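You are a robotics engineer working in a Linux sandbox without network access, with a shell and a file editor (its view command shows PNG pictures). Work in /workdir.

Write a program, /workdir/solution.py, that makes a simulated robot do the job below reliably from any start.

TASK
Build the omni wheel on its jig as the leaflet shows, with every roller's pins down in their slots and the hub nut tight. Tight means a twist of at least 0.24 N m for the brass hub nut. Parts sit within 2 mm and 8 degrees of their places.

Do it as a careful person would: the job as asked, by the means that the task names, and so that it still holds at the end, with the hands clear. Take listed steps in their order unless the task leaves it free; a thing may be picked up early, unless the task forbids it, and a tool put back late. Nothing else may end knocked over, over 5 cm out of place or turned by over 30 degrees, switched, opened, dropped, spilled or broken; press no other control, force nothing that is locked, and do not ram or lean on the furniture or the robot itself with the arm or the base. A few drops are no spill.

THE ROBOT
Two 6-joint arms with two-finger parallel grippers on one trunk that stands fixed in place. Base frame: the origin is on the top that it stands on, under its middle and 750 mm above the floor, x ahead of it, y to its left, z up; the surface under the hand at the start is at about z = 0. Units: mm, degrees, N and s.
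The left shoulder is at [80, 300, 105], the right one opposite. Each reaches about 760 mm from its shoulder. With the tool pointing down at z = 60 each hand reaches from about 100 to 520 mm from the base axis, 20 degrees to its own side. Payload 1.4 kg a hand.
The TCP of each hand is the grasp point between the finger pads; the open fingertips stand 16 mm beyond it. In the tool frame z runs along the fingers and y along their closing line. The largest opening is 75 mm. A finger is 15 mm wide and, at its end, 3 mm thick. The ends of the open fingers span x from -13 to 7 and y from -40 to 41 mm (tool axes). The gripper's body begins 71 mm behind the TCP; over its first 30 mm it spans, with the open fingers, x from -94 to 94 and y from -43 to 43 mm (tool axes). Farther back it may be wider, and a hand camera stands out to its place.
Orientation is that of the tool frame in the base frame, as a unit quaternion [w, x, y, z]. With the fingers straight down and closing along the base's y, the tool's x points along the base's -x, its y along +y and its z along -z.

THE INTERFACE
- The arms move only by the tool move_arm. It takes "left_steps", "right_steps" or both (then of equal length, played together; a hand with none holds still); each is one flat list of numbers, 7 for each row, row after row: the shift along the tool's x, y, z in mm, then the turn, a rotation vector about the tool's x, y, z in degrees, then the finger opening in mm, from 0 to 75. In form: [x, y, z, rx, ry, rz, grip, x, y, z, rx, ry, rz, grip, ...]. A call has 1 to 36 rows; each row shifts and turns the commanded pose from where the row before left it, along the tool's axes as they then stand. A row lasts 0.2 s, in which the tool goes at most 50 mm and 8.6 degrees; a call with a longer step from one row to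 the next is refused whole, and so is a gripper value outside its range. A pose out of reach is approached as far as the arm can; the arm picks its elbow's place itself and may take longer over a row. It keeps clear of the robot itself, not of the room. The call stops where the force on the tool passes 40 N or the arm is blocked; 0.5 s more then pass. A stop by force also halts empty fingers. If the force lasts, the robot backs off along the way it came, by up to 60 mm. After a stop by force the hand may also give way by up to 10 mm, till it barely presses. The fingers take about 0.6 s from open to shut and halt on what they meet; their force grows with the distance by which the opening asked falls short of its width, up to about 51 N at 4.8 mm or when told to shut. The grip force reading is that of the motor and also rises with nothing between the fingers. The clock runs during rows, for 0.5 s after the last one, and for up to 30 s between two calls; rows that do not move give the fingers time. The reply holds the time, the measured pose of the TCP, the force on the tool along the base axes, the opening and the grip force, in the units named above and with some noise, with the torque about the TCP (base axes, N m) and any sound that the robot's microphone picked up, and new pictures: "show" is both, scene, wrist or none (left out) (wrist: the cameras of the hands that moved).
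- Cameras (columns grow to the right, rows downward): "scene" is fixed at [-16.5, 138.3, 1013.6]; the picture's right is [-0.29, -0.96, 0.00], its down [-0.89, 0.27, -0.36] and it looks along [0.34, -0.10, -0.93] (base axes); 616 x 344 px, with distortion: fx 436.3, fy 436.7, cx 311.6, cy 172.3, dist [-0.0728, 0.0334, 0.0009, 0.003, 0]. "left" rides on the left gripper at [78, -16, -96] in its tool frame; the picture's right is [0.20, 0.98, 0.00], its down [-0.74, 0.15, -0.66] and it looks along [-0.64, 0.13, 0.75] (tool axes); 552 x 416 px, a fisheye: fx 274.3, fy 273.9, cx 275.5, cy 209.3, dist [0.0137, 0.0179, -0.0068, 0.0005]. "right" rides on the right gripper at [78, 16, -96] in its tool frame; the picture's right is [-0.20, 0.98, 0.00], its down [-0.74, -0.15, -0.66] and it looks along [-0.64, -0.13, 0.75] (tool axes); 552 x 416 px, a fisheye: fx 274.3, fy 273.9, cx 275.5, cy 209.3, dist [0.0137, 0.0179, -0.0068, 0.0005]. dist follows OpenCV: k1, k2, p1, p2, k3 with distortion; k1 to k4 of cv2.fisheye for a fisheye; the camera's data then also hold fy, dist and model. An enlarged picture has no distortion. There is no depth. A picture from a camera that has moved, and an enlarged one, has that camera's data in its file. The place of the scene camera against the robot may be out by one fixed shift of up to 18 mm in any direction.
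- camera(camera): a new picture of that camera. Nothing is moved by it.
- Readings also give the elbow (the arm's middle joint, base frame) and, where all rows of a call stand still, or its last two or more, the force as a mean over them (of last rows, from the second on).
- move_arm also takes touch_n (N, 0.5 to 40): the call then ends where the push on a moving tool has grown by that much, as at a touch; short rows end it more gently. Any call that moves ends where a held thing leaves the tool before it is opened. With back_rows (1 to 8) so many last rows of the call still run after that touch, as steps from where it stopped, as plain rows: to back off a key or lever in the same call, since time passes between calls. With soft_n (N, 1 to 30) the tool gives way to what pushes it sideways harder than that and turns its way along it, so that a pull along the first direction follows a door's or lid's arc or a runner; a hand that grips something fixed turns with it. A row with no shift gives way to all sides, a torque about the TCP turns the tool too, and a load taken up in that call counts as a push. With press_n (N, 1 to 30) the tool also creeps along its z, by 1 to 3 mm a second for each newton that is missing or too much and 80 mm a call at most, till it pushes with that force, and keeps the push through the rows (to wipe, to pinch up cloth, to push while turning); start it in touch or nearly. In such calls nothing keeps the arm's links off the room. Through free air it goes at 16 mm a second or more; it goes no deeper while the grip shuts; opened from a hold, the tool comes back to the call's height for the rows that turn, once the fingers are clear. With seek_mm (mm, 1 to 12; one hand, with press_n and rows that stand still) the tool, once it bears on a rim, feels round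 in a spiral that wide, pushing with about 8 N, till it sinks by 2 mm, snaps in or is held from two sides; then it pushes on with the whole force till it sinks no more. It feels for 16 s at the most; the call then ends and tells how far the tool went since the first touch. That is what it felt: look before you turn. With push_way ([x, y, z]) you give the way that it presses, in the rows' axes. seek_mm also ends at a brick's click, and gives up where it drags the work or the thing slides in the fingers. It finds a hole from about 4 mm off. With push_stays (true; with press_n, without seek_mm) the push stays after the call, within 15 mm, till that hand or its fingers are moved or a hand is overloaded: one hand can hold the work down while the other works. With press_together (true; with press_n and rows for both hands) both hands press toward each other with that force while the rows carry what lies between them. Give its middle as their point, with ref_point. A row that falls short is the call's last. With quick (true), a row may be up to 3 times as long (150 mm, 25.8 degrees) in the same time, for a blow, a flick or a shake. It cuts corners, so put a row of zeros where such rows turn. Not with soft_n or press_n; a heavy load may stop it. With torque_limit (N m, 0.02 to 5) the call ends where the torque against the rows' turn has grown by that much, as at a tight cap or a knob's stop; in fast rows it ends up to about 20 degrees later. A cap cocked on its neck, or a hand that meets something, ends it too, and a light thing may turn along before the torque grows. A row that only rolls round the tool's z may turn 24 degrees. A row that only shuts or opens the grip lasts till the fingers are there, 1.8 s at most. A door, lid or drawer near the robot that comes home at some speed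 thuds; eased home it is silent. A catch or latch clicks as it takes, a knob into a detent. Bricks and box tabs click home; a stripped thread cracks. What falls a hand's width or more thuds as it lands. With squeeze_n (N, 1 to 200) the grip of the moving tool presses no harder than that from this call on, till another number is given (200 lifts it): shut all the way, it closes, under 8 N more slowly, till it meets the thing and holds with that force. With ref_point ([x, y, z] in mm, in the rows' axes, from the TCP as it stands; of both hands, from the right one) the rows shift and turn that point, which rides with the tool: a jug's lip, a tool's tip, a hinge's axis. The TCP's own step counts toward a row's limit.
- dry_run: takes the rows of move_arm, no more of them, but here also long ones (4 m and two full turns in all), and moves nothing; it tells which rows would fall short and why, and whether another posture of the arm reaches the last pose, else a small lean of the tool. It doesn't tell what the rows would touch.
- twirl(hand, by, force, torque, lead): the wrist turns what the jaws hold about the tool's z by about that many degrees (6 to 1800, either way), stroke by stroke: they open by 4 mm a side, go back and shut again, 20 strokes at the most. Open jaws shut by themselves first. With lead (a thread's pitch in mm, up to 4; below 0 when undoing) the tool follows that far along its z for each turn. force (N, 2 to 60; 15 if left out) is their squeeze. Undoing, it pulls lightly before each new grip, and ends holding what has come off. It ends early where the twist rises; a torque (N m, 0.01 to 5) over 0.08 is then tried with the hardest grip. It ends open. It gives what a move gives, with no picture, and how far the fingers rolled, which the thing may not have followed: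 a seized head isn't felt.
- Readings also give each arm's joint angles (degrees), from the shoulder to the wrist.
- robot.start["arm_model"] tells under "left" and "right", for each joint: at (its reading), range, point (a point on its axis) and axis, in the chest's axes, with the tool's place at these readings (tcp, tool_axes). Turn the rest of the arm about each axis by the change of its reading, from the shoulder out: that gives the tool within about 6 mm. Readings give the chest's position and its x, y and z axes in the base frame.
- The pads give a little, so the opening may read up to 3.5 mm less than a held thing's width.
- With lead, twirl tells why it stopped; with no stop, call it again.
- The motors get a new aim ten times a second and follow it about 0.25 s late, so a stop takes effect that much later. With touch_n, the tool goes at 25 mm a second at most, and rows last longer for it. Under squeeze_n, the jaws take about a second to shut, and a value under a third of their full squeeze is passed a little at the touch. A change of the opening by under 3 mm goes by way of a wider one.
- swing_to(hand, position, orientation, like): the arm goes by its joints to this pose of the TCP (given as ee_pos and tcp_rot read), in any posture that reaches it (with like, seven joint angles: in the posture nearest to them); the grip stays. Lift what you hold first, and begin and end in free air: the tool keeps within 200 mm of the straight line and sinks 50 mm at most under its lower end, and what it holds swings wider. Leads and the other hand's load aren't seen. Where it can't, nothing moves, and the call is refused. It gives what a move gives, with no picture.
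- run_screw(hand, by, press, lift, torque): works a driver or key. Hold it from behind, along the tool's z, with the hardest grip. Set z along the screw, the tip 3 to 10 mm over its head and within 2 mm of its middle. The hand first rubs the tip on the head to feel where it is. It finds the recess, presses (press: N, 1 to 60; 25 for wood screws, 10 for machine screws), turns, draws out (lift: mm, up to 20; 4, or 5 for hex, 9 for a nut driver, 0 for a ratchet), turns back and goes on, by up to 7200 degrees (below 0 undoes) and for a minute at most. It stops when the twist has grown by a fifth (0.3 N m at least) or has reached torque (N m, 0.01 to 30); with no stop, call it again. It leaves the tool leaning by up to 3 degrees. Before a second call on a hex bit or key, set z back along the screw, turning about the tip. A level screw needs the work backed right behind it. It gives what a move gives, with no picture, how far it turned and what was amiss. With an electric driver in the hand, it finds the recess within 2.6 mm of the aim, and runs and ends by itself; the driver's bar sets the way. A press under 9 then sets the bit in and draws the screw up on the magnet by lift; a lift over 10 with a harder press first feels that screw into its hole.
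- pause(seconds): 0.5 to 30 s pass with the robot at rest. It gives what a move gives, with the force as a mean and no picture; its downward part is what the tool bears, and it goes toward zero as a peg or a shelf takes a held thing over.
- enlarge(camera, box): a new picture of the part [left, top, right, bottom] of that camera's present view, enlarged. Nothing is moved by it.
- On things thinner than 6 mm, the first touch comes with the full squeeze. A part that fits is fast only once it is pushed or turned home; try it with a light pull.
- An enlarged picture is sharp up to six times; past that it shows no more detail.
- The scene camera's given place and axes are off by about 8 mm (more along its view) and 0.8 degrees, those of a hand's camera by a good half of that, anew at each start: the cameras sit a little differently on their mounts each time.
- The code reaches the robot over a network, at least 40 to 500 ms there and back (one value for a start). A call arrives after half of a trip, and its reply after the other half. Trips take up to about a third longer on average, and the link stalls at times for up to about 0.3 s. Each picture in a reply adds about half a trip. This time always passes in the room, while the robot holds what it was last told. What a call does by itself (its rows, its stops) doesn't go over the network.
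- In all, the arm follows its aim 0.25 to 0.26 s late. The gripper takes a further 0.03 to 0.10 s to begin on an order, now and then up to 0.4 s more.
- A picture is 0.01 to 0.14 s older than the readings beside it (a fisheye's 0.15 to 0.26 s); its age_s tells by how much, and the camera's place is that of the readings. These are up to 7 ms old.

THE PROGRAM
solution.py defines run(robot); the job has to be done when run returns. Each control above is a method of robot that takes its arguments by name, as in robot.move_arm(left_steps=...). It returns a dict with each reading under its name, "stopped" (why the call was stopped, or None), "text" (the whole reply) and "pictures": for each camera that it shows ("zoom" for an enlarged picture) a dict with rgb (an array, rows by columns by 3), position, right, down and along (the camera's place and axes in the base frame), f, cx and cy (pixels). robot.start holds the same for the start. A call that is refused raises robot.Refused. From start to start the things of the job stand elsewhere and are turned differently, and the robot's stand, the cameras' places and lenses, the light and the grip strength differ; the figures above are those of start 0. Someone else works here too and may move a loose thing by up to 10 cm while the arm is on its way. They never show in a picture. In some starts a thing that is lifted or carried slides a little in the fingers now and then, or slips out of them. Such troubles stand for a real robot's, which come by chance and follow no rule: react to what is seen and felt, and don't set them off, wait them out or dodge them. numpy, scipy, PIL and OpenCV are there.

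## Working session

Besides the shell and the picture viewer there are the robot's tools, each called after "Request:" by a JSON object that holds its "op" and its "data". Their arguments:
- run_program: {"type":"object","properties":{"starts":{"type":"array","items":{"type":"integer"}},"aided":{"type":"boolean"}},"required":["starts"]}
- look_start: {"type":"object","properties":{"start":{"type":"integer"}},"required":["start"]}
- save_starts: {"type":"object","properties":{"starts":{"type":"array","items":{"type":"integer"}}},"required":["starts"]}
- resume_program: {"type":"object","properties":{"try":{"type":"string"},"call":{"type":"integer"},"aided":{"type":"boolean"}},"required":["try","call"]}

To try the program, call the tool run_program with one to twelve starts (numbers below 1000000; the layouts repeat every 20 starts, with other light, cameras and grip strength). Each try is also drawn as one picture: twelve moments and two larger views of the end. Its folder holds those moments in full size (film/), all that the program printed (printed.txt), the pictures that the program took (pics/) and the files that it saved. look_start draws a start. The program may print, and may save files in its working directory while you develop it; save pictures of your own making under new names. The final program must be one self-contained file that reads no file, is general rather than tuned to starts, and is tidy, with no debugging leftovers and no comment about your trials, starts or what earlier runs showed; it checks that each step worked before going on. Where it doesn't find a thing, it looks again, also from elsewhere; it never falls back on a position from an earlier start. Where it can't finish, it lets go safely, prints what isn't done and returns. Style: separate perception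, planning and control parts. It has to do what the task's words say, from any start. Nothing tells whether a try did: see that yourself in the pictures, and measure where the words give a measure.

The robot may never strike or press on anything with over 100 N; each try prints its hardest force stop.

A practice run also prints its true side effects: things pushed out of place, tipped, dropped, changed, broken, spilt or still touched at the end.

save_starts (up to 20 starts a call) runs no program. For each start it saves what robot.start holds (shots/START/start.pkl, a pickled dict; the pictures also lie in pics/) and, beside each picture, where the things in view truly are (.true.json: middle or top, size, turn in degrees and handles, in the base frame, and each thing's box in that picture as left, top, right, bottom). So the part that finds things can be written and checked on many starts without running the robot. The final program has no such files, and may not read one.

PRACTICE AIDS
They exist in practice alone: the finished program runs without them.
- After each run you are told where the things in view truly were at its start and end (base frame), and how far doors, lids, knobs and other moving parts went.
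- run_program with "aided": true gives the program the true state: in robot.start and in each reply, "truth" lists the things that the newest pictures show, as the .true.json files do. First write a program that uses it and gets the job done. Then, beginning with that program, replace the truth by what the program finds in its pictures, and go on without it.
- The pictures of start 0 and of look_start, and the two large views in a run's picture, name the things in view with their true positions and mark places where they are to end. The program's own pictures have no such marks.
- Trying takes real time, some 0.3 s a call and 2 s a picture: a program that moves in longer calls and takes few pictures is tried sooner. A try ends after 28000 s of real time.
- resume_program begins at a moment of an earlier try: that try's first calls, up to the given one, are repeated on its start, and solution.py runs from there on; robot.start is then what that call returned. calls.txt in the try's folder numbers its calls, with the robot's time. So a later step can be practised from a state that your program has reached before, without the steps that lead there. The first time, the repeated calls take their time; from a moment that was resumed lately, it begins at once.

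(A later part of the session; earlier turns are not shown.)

```bash
cd /workdir; ls -R runs/002_start0; cut -c1-400 runs/002_start0/printed.txt | head -12; cat runs/002_start0/calls.txt; python3 -c "
import pickle,cv2,numpy as np
o=pickle.load(open('runs/002_start0/out.pkl','rb'))
ims=[r['pictures']['zoom']['rgb'] for r in o]
print([i.shape for i in ims])
def mont(ims,n):
    h=max(i.shape[0] for i in ims);w=max(i.shape[1] for i in ims)
    R=-(-len(ims)//n);m=np.zeros((R*h,n*w,3),np.uint8)
    for k,i in enumerate(ims): m[k//n*h:k//n*h+i.shape[0],k%n*w:k%n*w+i.shape[1]]=i
    return m[...,::-1]
cv2.imwrite('v/a.png',mont(ims[1:5],2));cv2.imwrite('v/b.png',mont(ims[5:],3))
"
```

```text
runs/002_start0:
calls.txt
film
film.png
out.pkl
pics
printed.txt
solution.py

runs/002_start0/film:
00_0s.png
01_0s.png
02_0s.png
03_0s.png
04_0s.png
05_0s.png
06_4s.png
07_4s.png
08_4s.png
09_4s.png
10_4s.png
11_4s.png

runs/002_start0/pics:
000_left.json
000_left.png
000_right.json
000_right.png
000_scene.json
000_scene.png
001_zoom.json
001_zoom.png
002_zoom.json
002_zoom.png
003_zoom.json
003_zoom.png
004_zoom.json
004_zoom.png
005_zoom.json
005_zoom.png
006_zoom.json
006_zoom.png
007_zoom.json
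007_zoom.png
008_zoom.json
008_zoom.png
009_zoom.json
009_zoom.png
010_zoom.json
010_zoom.png
011_zoom.json
011_zoom.png
2.69 times; it has an f, cx and cy of its own
{'position': array([ -16.5,  138.3, 1013.6]), 'right': array([-0.291 , -0.9567,  0.    ]), 'down': array([-0.8937,  0.2719, -0.3569]), 'along': array([ 0.3415, -0.1039, -0.9341]), 'f': 1171.6, 'cx': 499.3, 'cy': 473.5, 'age_s': 0.119, 'rgb': (346, 616, 3)}
4.72 times; it has an f, cx and cy of its own
{'position': array([ -16.5,  138.3, 1013.6]), 'right': array([-0.291 , -0.9567,  0.    ]), 'down': array([-0.8937,  0.2719, -0.3569]), 'along': array([ 0.3415, -0.1039, -0.9341]), 'f': 2058.9, 'cx': 882.0, 'cy': 832.1, 'age_s': 0.133, 'rgb': (346, 616, 3)}
4.81 times; it has an f, cx and cy of its own
{'position': array([ -16.5,  138.3, 1013.6]), 'right': array([-0.291 , -0.9567,  0.    ]), 'down': array([-0.8937,  0.2719, -0.3569]), 'along': array([ 0.3415, -0.1039, -0.9341]), 'f': 2097.8, 'cx': 402.4, 'cy': 840.1, 'age_s': 0.124, 'rgb': (346, 616, 3)}
4.83 times; it has an f, cx and cy of its own
{'position': array([ -16.5,  138.3, 1013.6]), 'right': array([-0.291 , -0.9567,  0.    ]), 'down': array([-0.8937,  0.2719, -0.3569]), 'along': array([ 0.3415, -0.1039, -0.9341]), 'f': 2107.9, 'cx': 793.5, 'cy': 575.5, 'age_s': 0.138, 'rgb': (346, 616, 3)}
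4.87 times; it has an f, cx and cy of its own
{'position': array([ -16.5,  138.3, 1013.6]), 'right': array([-0.291 , -0.9567,  0.    ]), 'down': array([-0.8937,  0.2719, -0.3569]), 'along': array([ 0.3415, -0.1039, -0.9341]), 'f': 2125.5, 'cx': 402.6, 'cy': 625.6, 'age_s': 0.118, 'rgb': (346, 616, 3)}
2.55 times; it has an f, cx and cy of its own
{'position': array([321. , 277.6, 210.7]), 'right': array([-0.2065,  0.9783, -0.0123]), 'down': array([0.7453, 0.1654, 0.6459]), 'along': array([ 0.634 ,  0.1241, -0.7634]), 'f': 700.1, 'cx': 144.1, 'cy': 575.8, 'age_s': 0.23, 'rgb': (552, 552, 3)}
1 0.1 s enlarge
2 0.5 s enlarge
3 0.9 s enlarge
4 1.3 s enlarge
5 1.7 s enlarge
6 2.0 s enlarge
7 2.5 s enlarge
8 2.8 s enlarge
9 3.2 s enlarge
10 3.6 s enlarge
11 4.0 s enlarge
[(346, 616, 3), (346, 616, 3), (346, 616, 3), (346, 616, 3), (346, 616, 3), (552, 552, 3), (552, 552, 3), (552, 552, 3), (552, 552, 3), (552, 552, 3), (552, 552, 3)]
```

View /workdir/v/a.png

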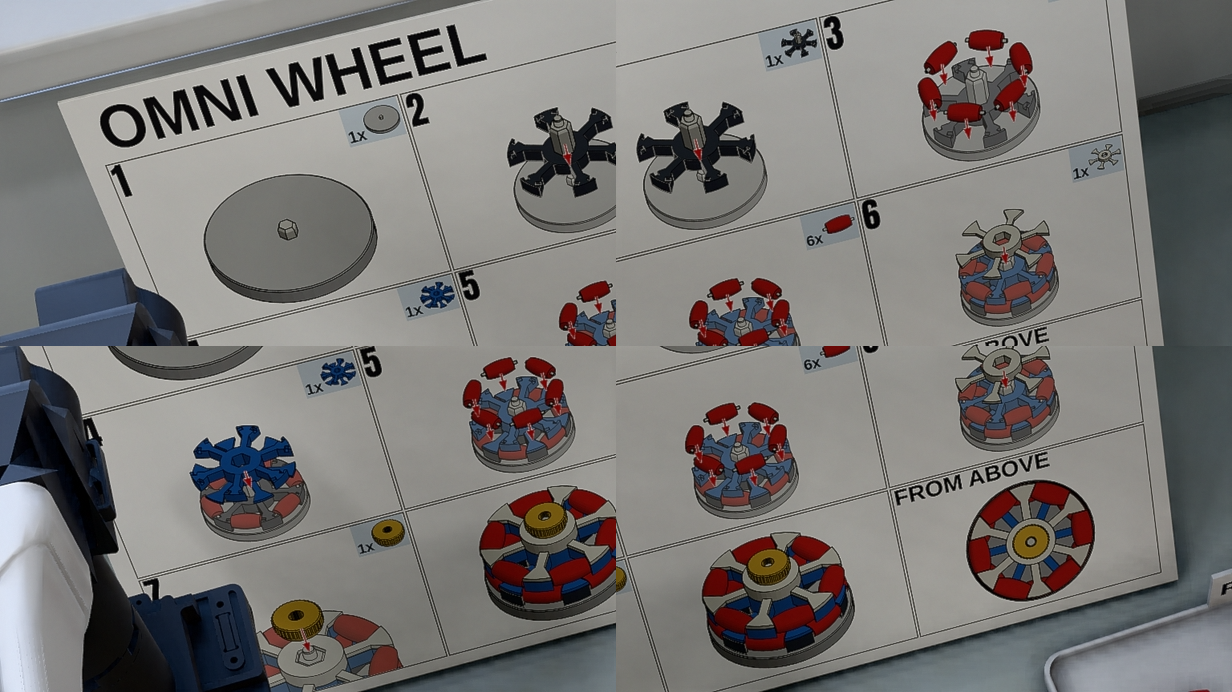

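View /workdir/v/b.png

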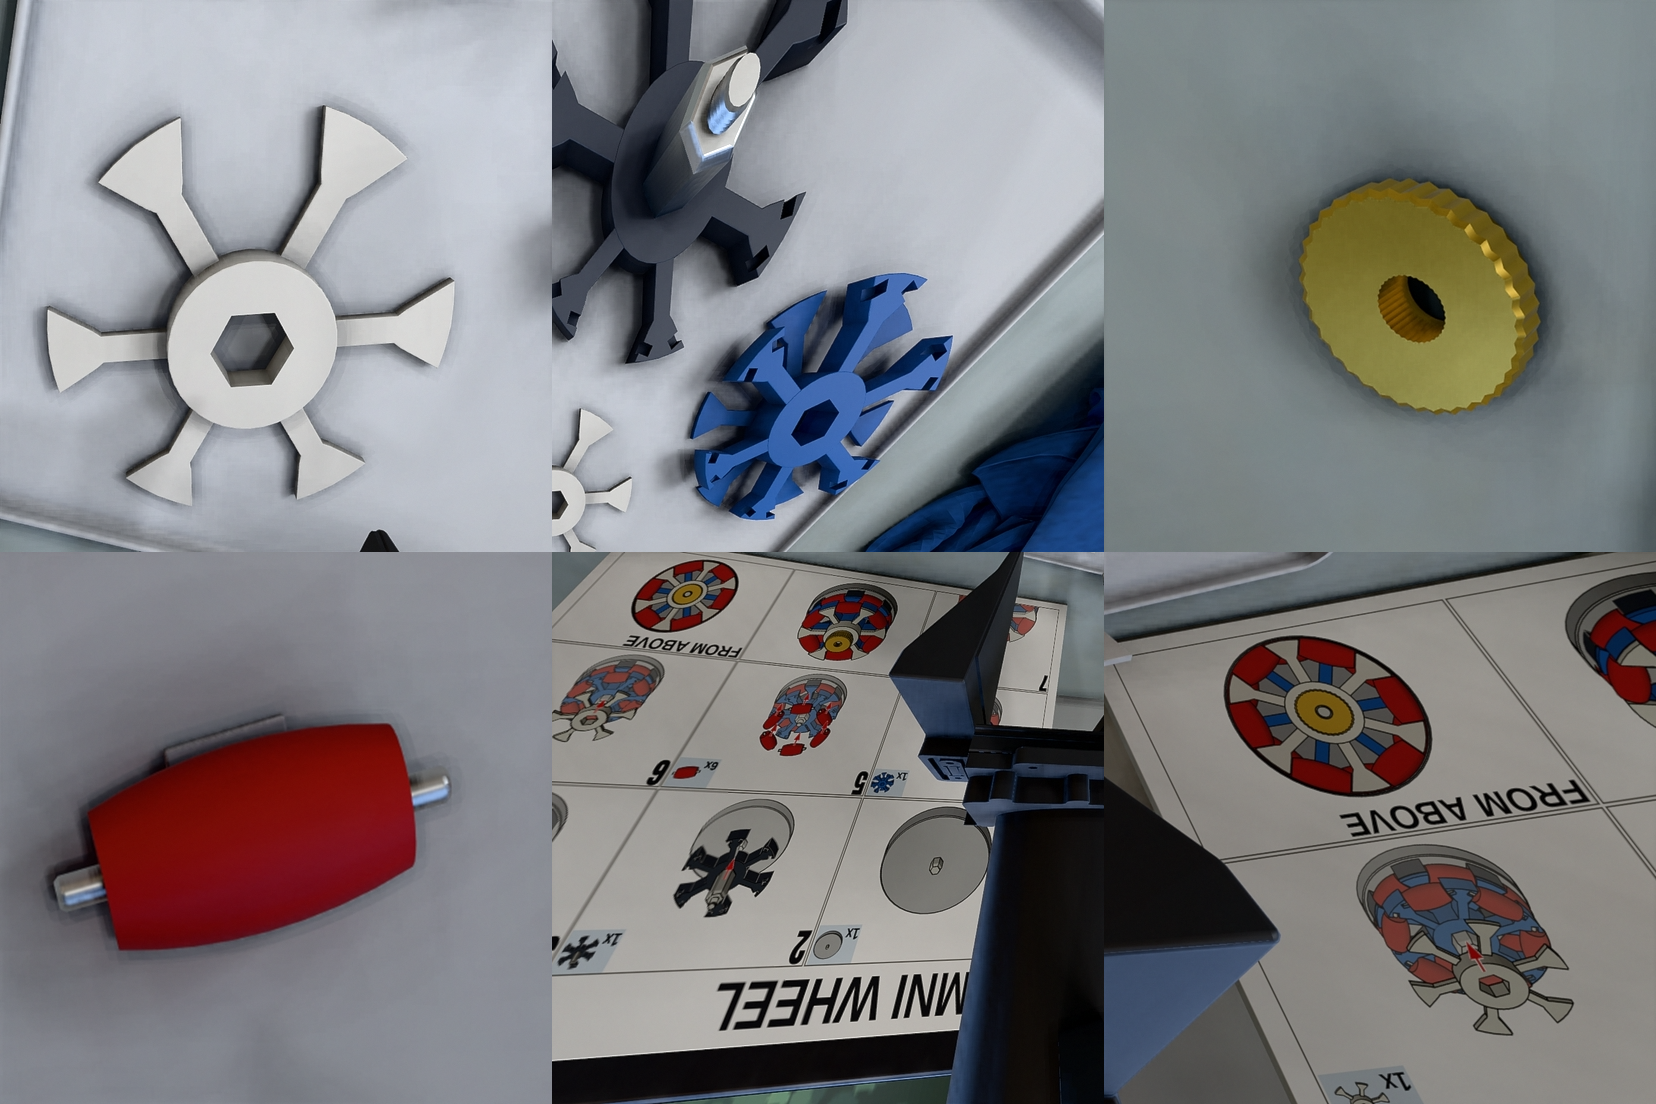

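View /workdir/runs/002_start0/film.png

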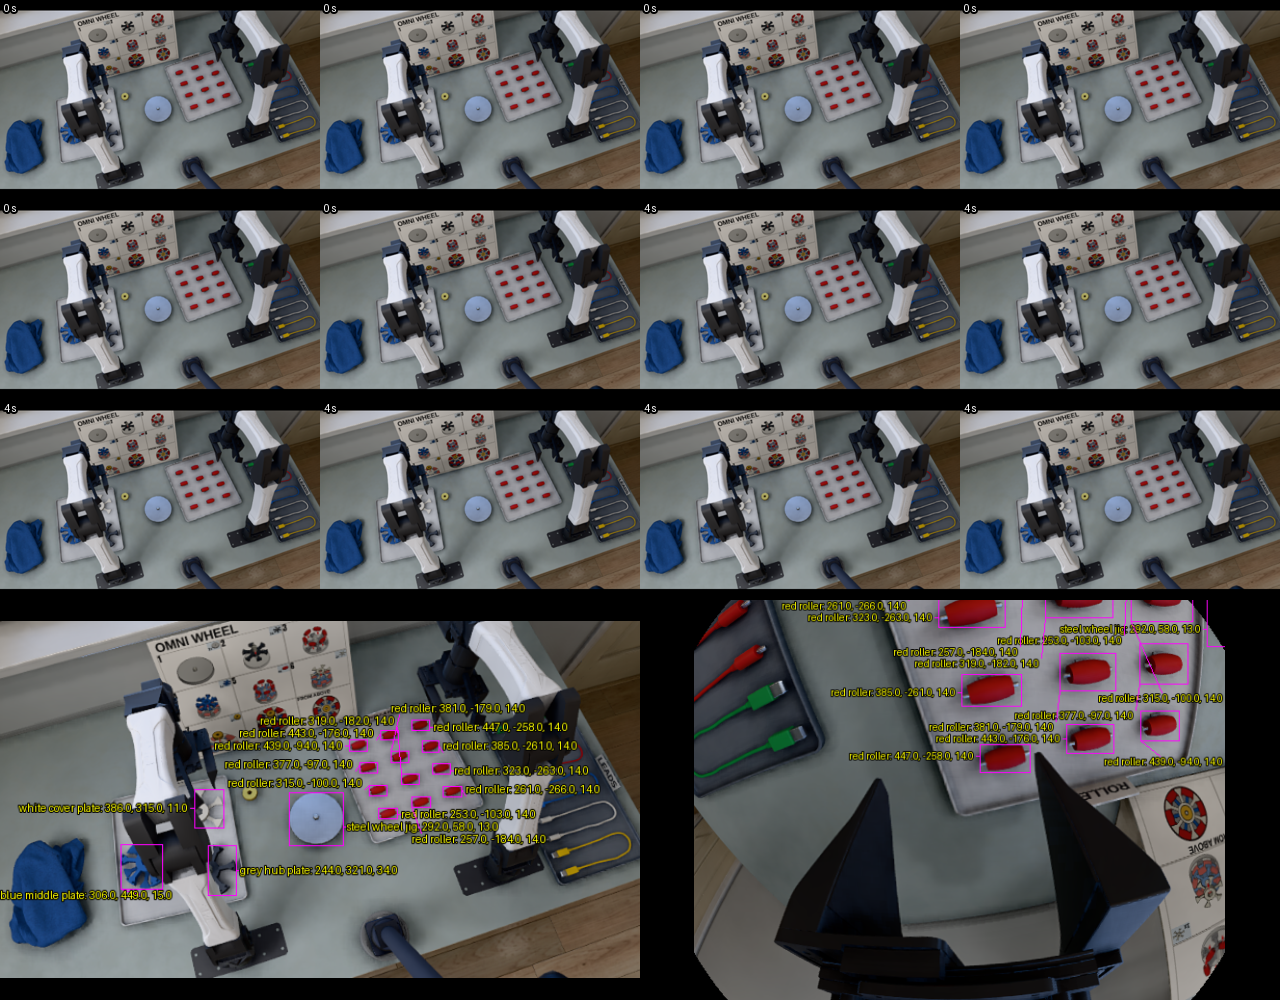

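```bash
cd /workdir; cat > solution.py <<'EOF'
import numpy as np, pickle, time
def run(robot):
    out=[]
    def mv(rows,**k):
        t=time.time()
        fl=[float(x) for r in rows for x in r]
        r=robot.move_arm(left_steps=fl,right_steps=fl,**k)
        print(np.sum(rows,0)[:6],len(rows),r['t'],r['left_ee_pos'],r['left_joint angles'],r['left_wrist_force'],'|',r['right_ee_pos'],r['right_joint angles'],r['stopped'],round(time.time()-t,2))
        out.append((rows,r))
        return r
    r=mv([[0,0,0,0,0,0,75]])
    print(r['text']); print(r.keys())
    mv([[0,0,0,0,0,0,75]]*3)
    for ax in range(6):
        for s in [1]*8+[-1]*12+[1]*4:
            row=[0]*6+[75]; row[ax]=s*(1 if ax<3 else .5)
            mv([row])
    print(robot.dry_run(right_steps=[0,300,0,0,0,0,75,0,100,0,0,0,0,75])['text'])
    print(robot.dry_run(right_steps=[0,30,0,0,0,0,75]))
    print(robot.pause(seconds=1))
    r=robot.camera(camera='left'); print(r.keys(), r['text'])
    pickle.dump(out,open('out.pkl','wb'))
EOF
```

```text
(no output)
```

Request:
{"op": "run_program", "data": {"starts": [0], "aided": true}}

```text
start 0: the program ran to its end; ended at 145 s after 150 calls; force stops 0; side effects: none; picture: runs/003_start0/film.png
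truly, at the start (base frame, mm): steel wheel jig middle [292.0, 58.0, 13.0], turned -4.0 degrees; grey hub plate middle [244.0, 321.0, 34.0], turned -94.0 degrees; blue middle plate middle [306.0, 449.0, 15.0], turned -80.0 degrees; white cover plate middle [386.0, 315.0, 11.0], turned -104.0 degrees; red roller middle [253.0, -103.0, 14.0], turned -177.0 degrees; red roller middle [257.0, -184.0, 14.0], turned -177.0 degrees; red roller middle [261.0, -266.0, 14.0], turned -177.0 degrees; red roller middle [315.0, -100.0, 14.0], turned -177.0 degrees; red roller middle [319.0, -182.0, 14.0], turned -177.0 degrees; red roller middle [323.0, -263.0, 14.0], turned -177.0 degrees; red roller middle [377.0, -97.0, 14.0], turned -177.0 degrees; red roller middle [381.0, -179.0, 14.0], turned -177.0 degrees; red roller middle [385.0, -261.0, 14.0], turned -177.0 degrees; red roller middle [439.0, -94.0, 14.0], turned -177.0 degrees; red roller middle [443.0, -176.0, 14.0], turned -177.0 degrees; red roller middle [447.0, -258.0, 14.0], turned -177.0 degrees
truly, at the end (base frame, mm): steel wheel jig middle [292.0, 58.0, 13.0], turned -4.0 degrees; grey hub plate middle [244.0, 321.0, 34.0], turned -94.0 degrees; blue middle plate middle [306.0, 449.0, 15.0], turned -80.0 degrees; white cover plate middle [386.0, 315.0, 11.0], turned -104.0 degrees; red roller middle [253.0, -103.0, 14.0], turned -177.0 degrees; red roller middle [257.0, -184.0, 14.0], turned -177.0 degrees; red roller middle [261.0, -266.0, 14.0], turned -177.0 degrees; red roller middle [315.0, -100.0, 14.0], turned -177.0 degrees; red roller middle [319.0, -182.0, 14.0], turned -177.0 degrees; red roller middle [323.0, -263.0, 14.0], turned -177.0 degrees; red roller middle [377.0, -97.0, 14.0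], turned -177.0 degrees; red roller middle [381.0, -179.0, 14.0], turned -177.0 degrees; red roller middle [385.0, -261.0, 14.0], turned -177.0 degrees; red roller middle [439.0, -94.0, 14.0], turned -177.0 degrees; red roller middle [443.0, -176.0, 14.0], turned -177.0 degrees; red roller middle [447.0, -258.0, 14.0], turned -177.0 degrees
.0, 81.0, 88.6, 0.1], 'right_elbow': [195.5, -297.0, 343.8], 'chest position': [0.1, -0.0, 105.0], 'chest axes': [[1.0, 0.0, 0.0], [0.0, 1.0, 0.0], [0.0, 0.0, 1.0]], 'truth': [{'name': 'steel wheel jig', 'centre': [292.0, 58.0, 13.0], 'size': [123.0, 123.0, 26.0], 'yaw': -4.0, 'tilt': 0, 'foot_top_z': [0.0, 26.0]}, {'name': 'grey hub plate', 'centre': [244.0, 321.0, 34.0], 'size': [118.0, 112.0, 60.0], 'yaw': -94.0, 'tilt': 0, 'foot_top_z': [4.0, 64.0]}, {'name': 'blue middle plate', 'centre': [306.0, 449.0, 15.0], 'size': [118.0, 118.0, 22.0], 'yaw': -80.0, 'tilt': 0, 'foot_top_z': [4.0, 26.0]}, {'name': 'white cover plate', 'centre': [386.0, 315.0, 11.0], 'size': [112.0, 118.0, 14.0], 'yaw': -104.0, 'tilt': 0, 'foot_top_z': [4.0, 18.0]}, {'name': 'red roller', 'centre': [253.0, -103.0, 14.0], 'size': [19.0, 19.0, 45.0], 'yaw': -177.0, 'tilt': 90, 'foot_top_z': [4.0, 23.0]}, {'name': 'red roller', 'centre': [257.0, -184.0, 14.0], 'size': [19.0, 19.0, 45.0], 'yaw': -177.0, 'tilt': 90, 'foot_top_z': [4.0, 23.0]}, {'name': 'red roller', 'centre': [261.0, -266.0, 14.0], 'size': [19.0, 19.0, 45.0], 'yaw': -177.0, 'tilt': 90, 'foot_top_z': [4.0, 23.0]}, {'name': 'red roller', 'centre': [315.0, -100.0, 14.0], 'size': [19.0, 19.0, 45.0], 'yaw': -177.0, 'tilt': 90, 'foot_top_z': [4.0, 23.0]}, {'name': 'red roller', 'centre': [319.0, -182.0, 14.0], 'size': [19.0, 19.0, 45.0], 'yaw': -177.0, 'tilt': 90, 'foot_top_z': [4.0, 23.0]}, {'name': 'red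 roller', 'centre': [323.0, -263.0, 14.0], 'size': [19.0, 19.0, 45.0], 'yaw': -177.0, 'tilt': 90, 'foot_top_z': [4.0, 23.0]}, {'name': 'red roller', 'centre': [377.0, -97.0, 14.0], 'size': [19.0, 19.0, 45.0], 'yaw': -177.0, 'tilt': 90, 'foot_top_z': [4.0, 23.0]}, {'name': 'red roller', 'centre': [381.0, -179.0, 14.0], 'size': [19.0, 19.0, 45.0], 'yaw': -177.0, 'tilt': 90, 'foot_top_z': [4.0, 23.0]}, {'name': 'red roller', 'centre': [385.0, -261.0, 14.0], 'size': [19.0, 19.0, 45.0], 'yaw': -177.0, 'tilt': 90, 'foot_top_z': [4.0, 23.0]}, {'name': 'red roller', 'centre': [439.0, -94.0, 14.0], 'size': [19.0, 19.0, 45.0], 'yaw': -177.0, 'tilt': 90, 'foot_top_z': [4.0, 23.0]}, {'name': 'red roller', 'centre': [443.0, -176.0, 14.0], 'size': [19.0, 19.0, 45.0], 'yaw': -177.0, 'tilt': 90, 'foot_top_z': [4.0, 23.0]}, {'name': 'red roller', 'centre': [447.0, -258.0, 14.0], 'size': [19.0, 19.0, 45.0], 'yaw': -177.0, 'tilt': 90, 'foot_top_z': [4.0, 23.0]}], 'pictures': {}}
dict_keys(['stopped', 'text', 'taken', 'truth', 'pictures']) taken
```

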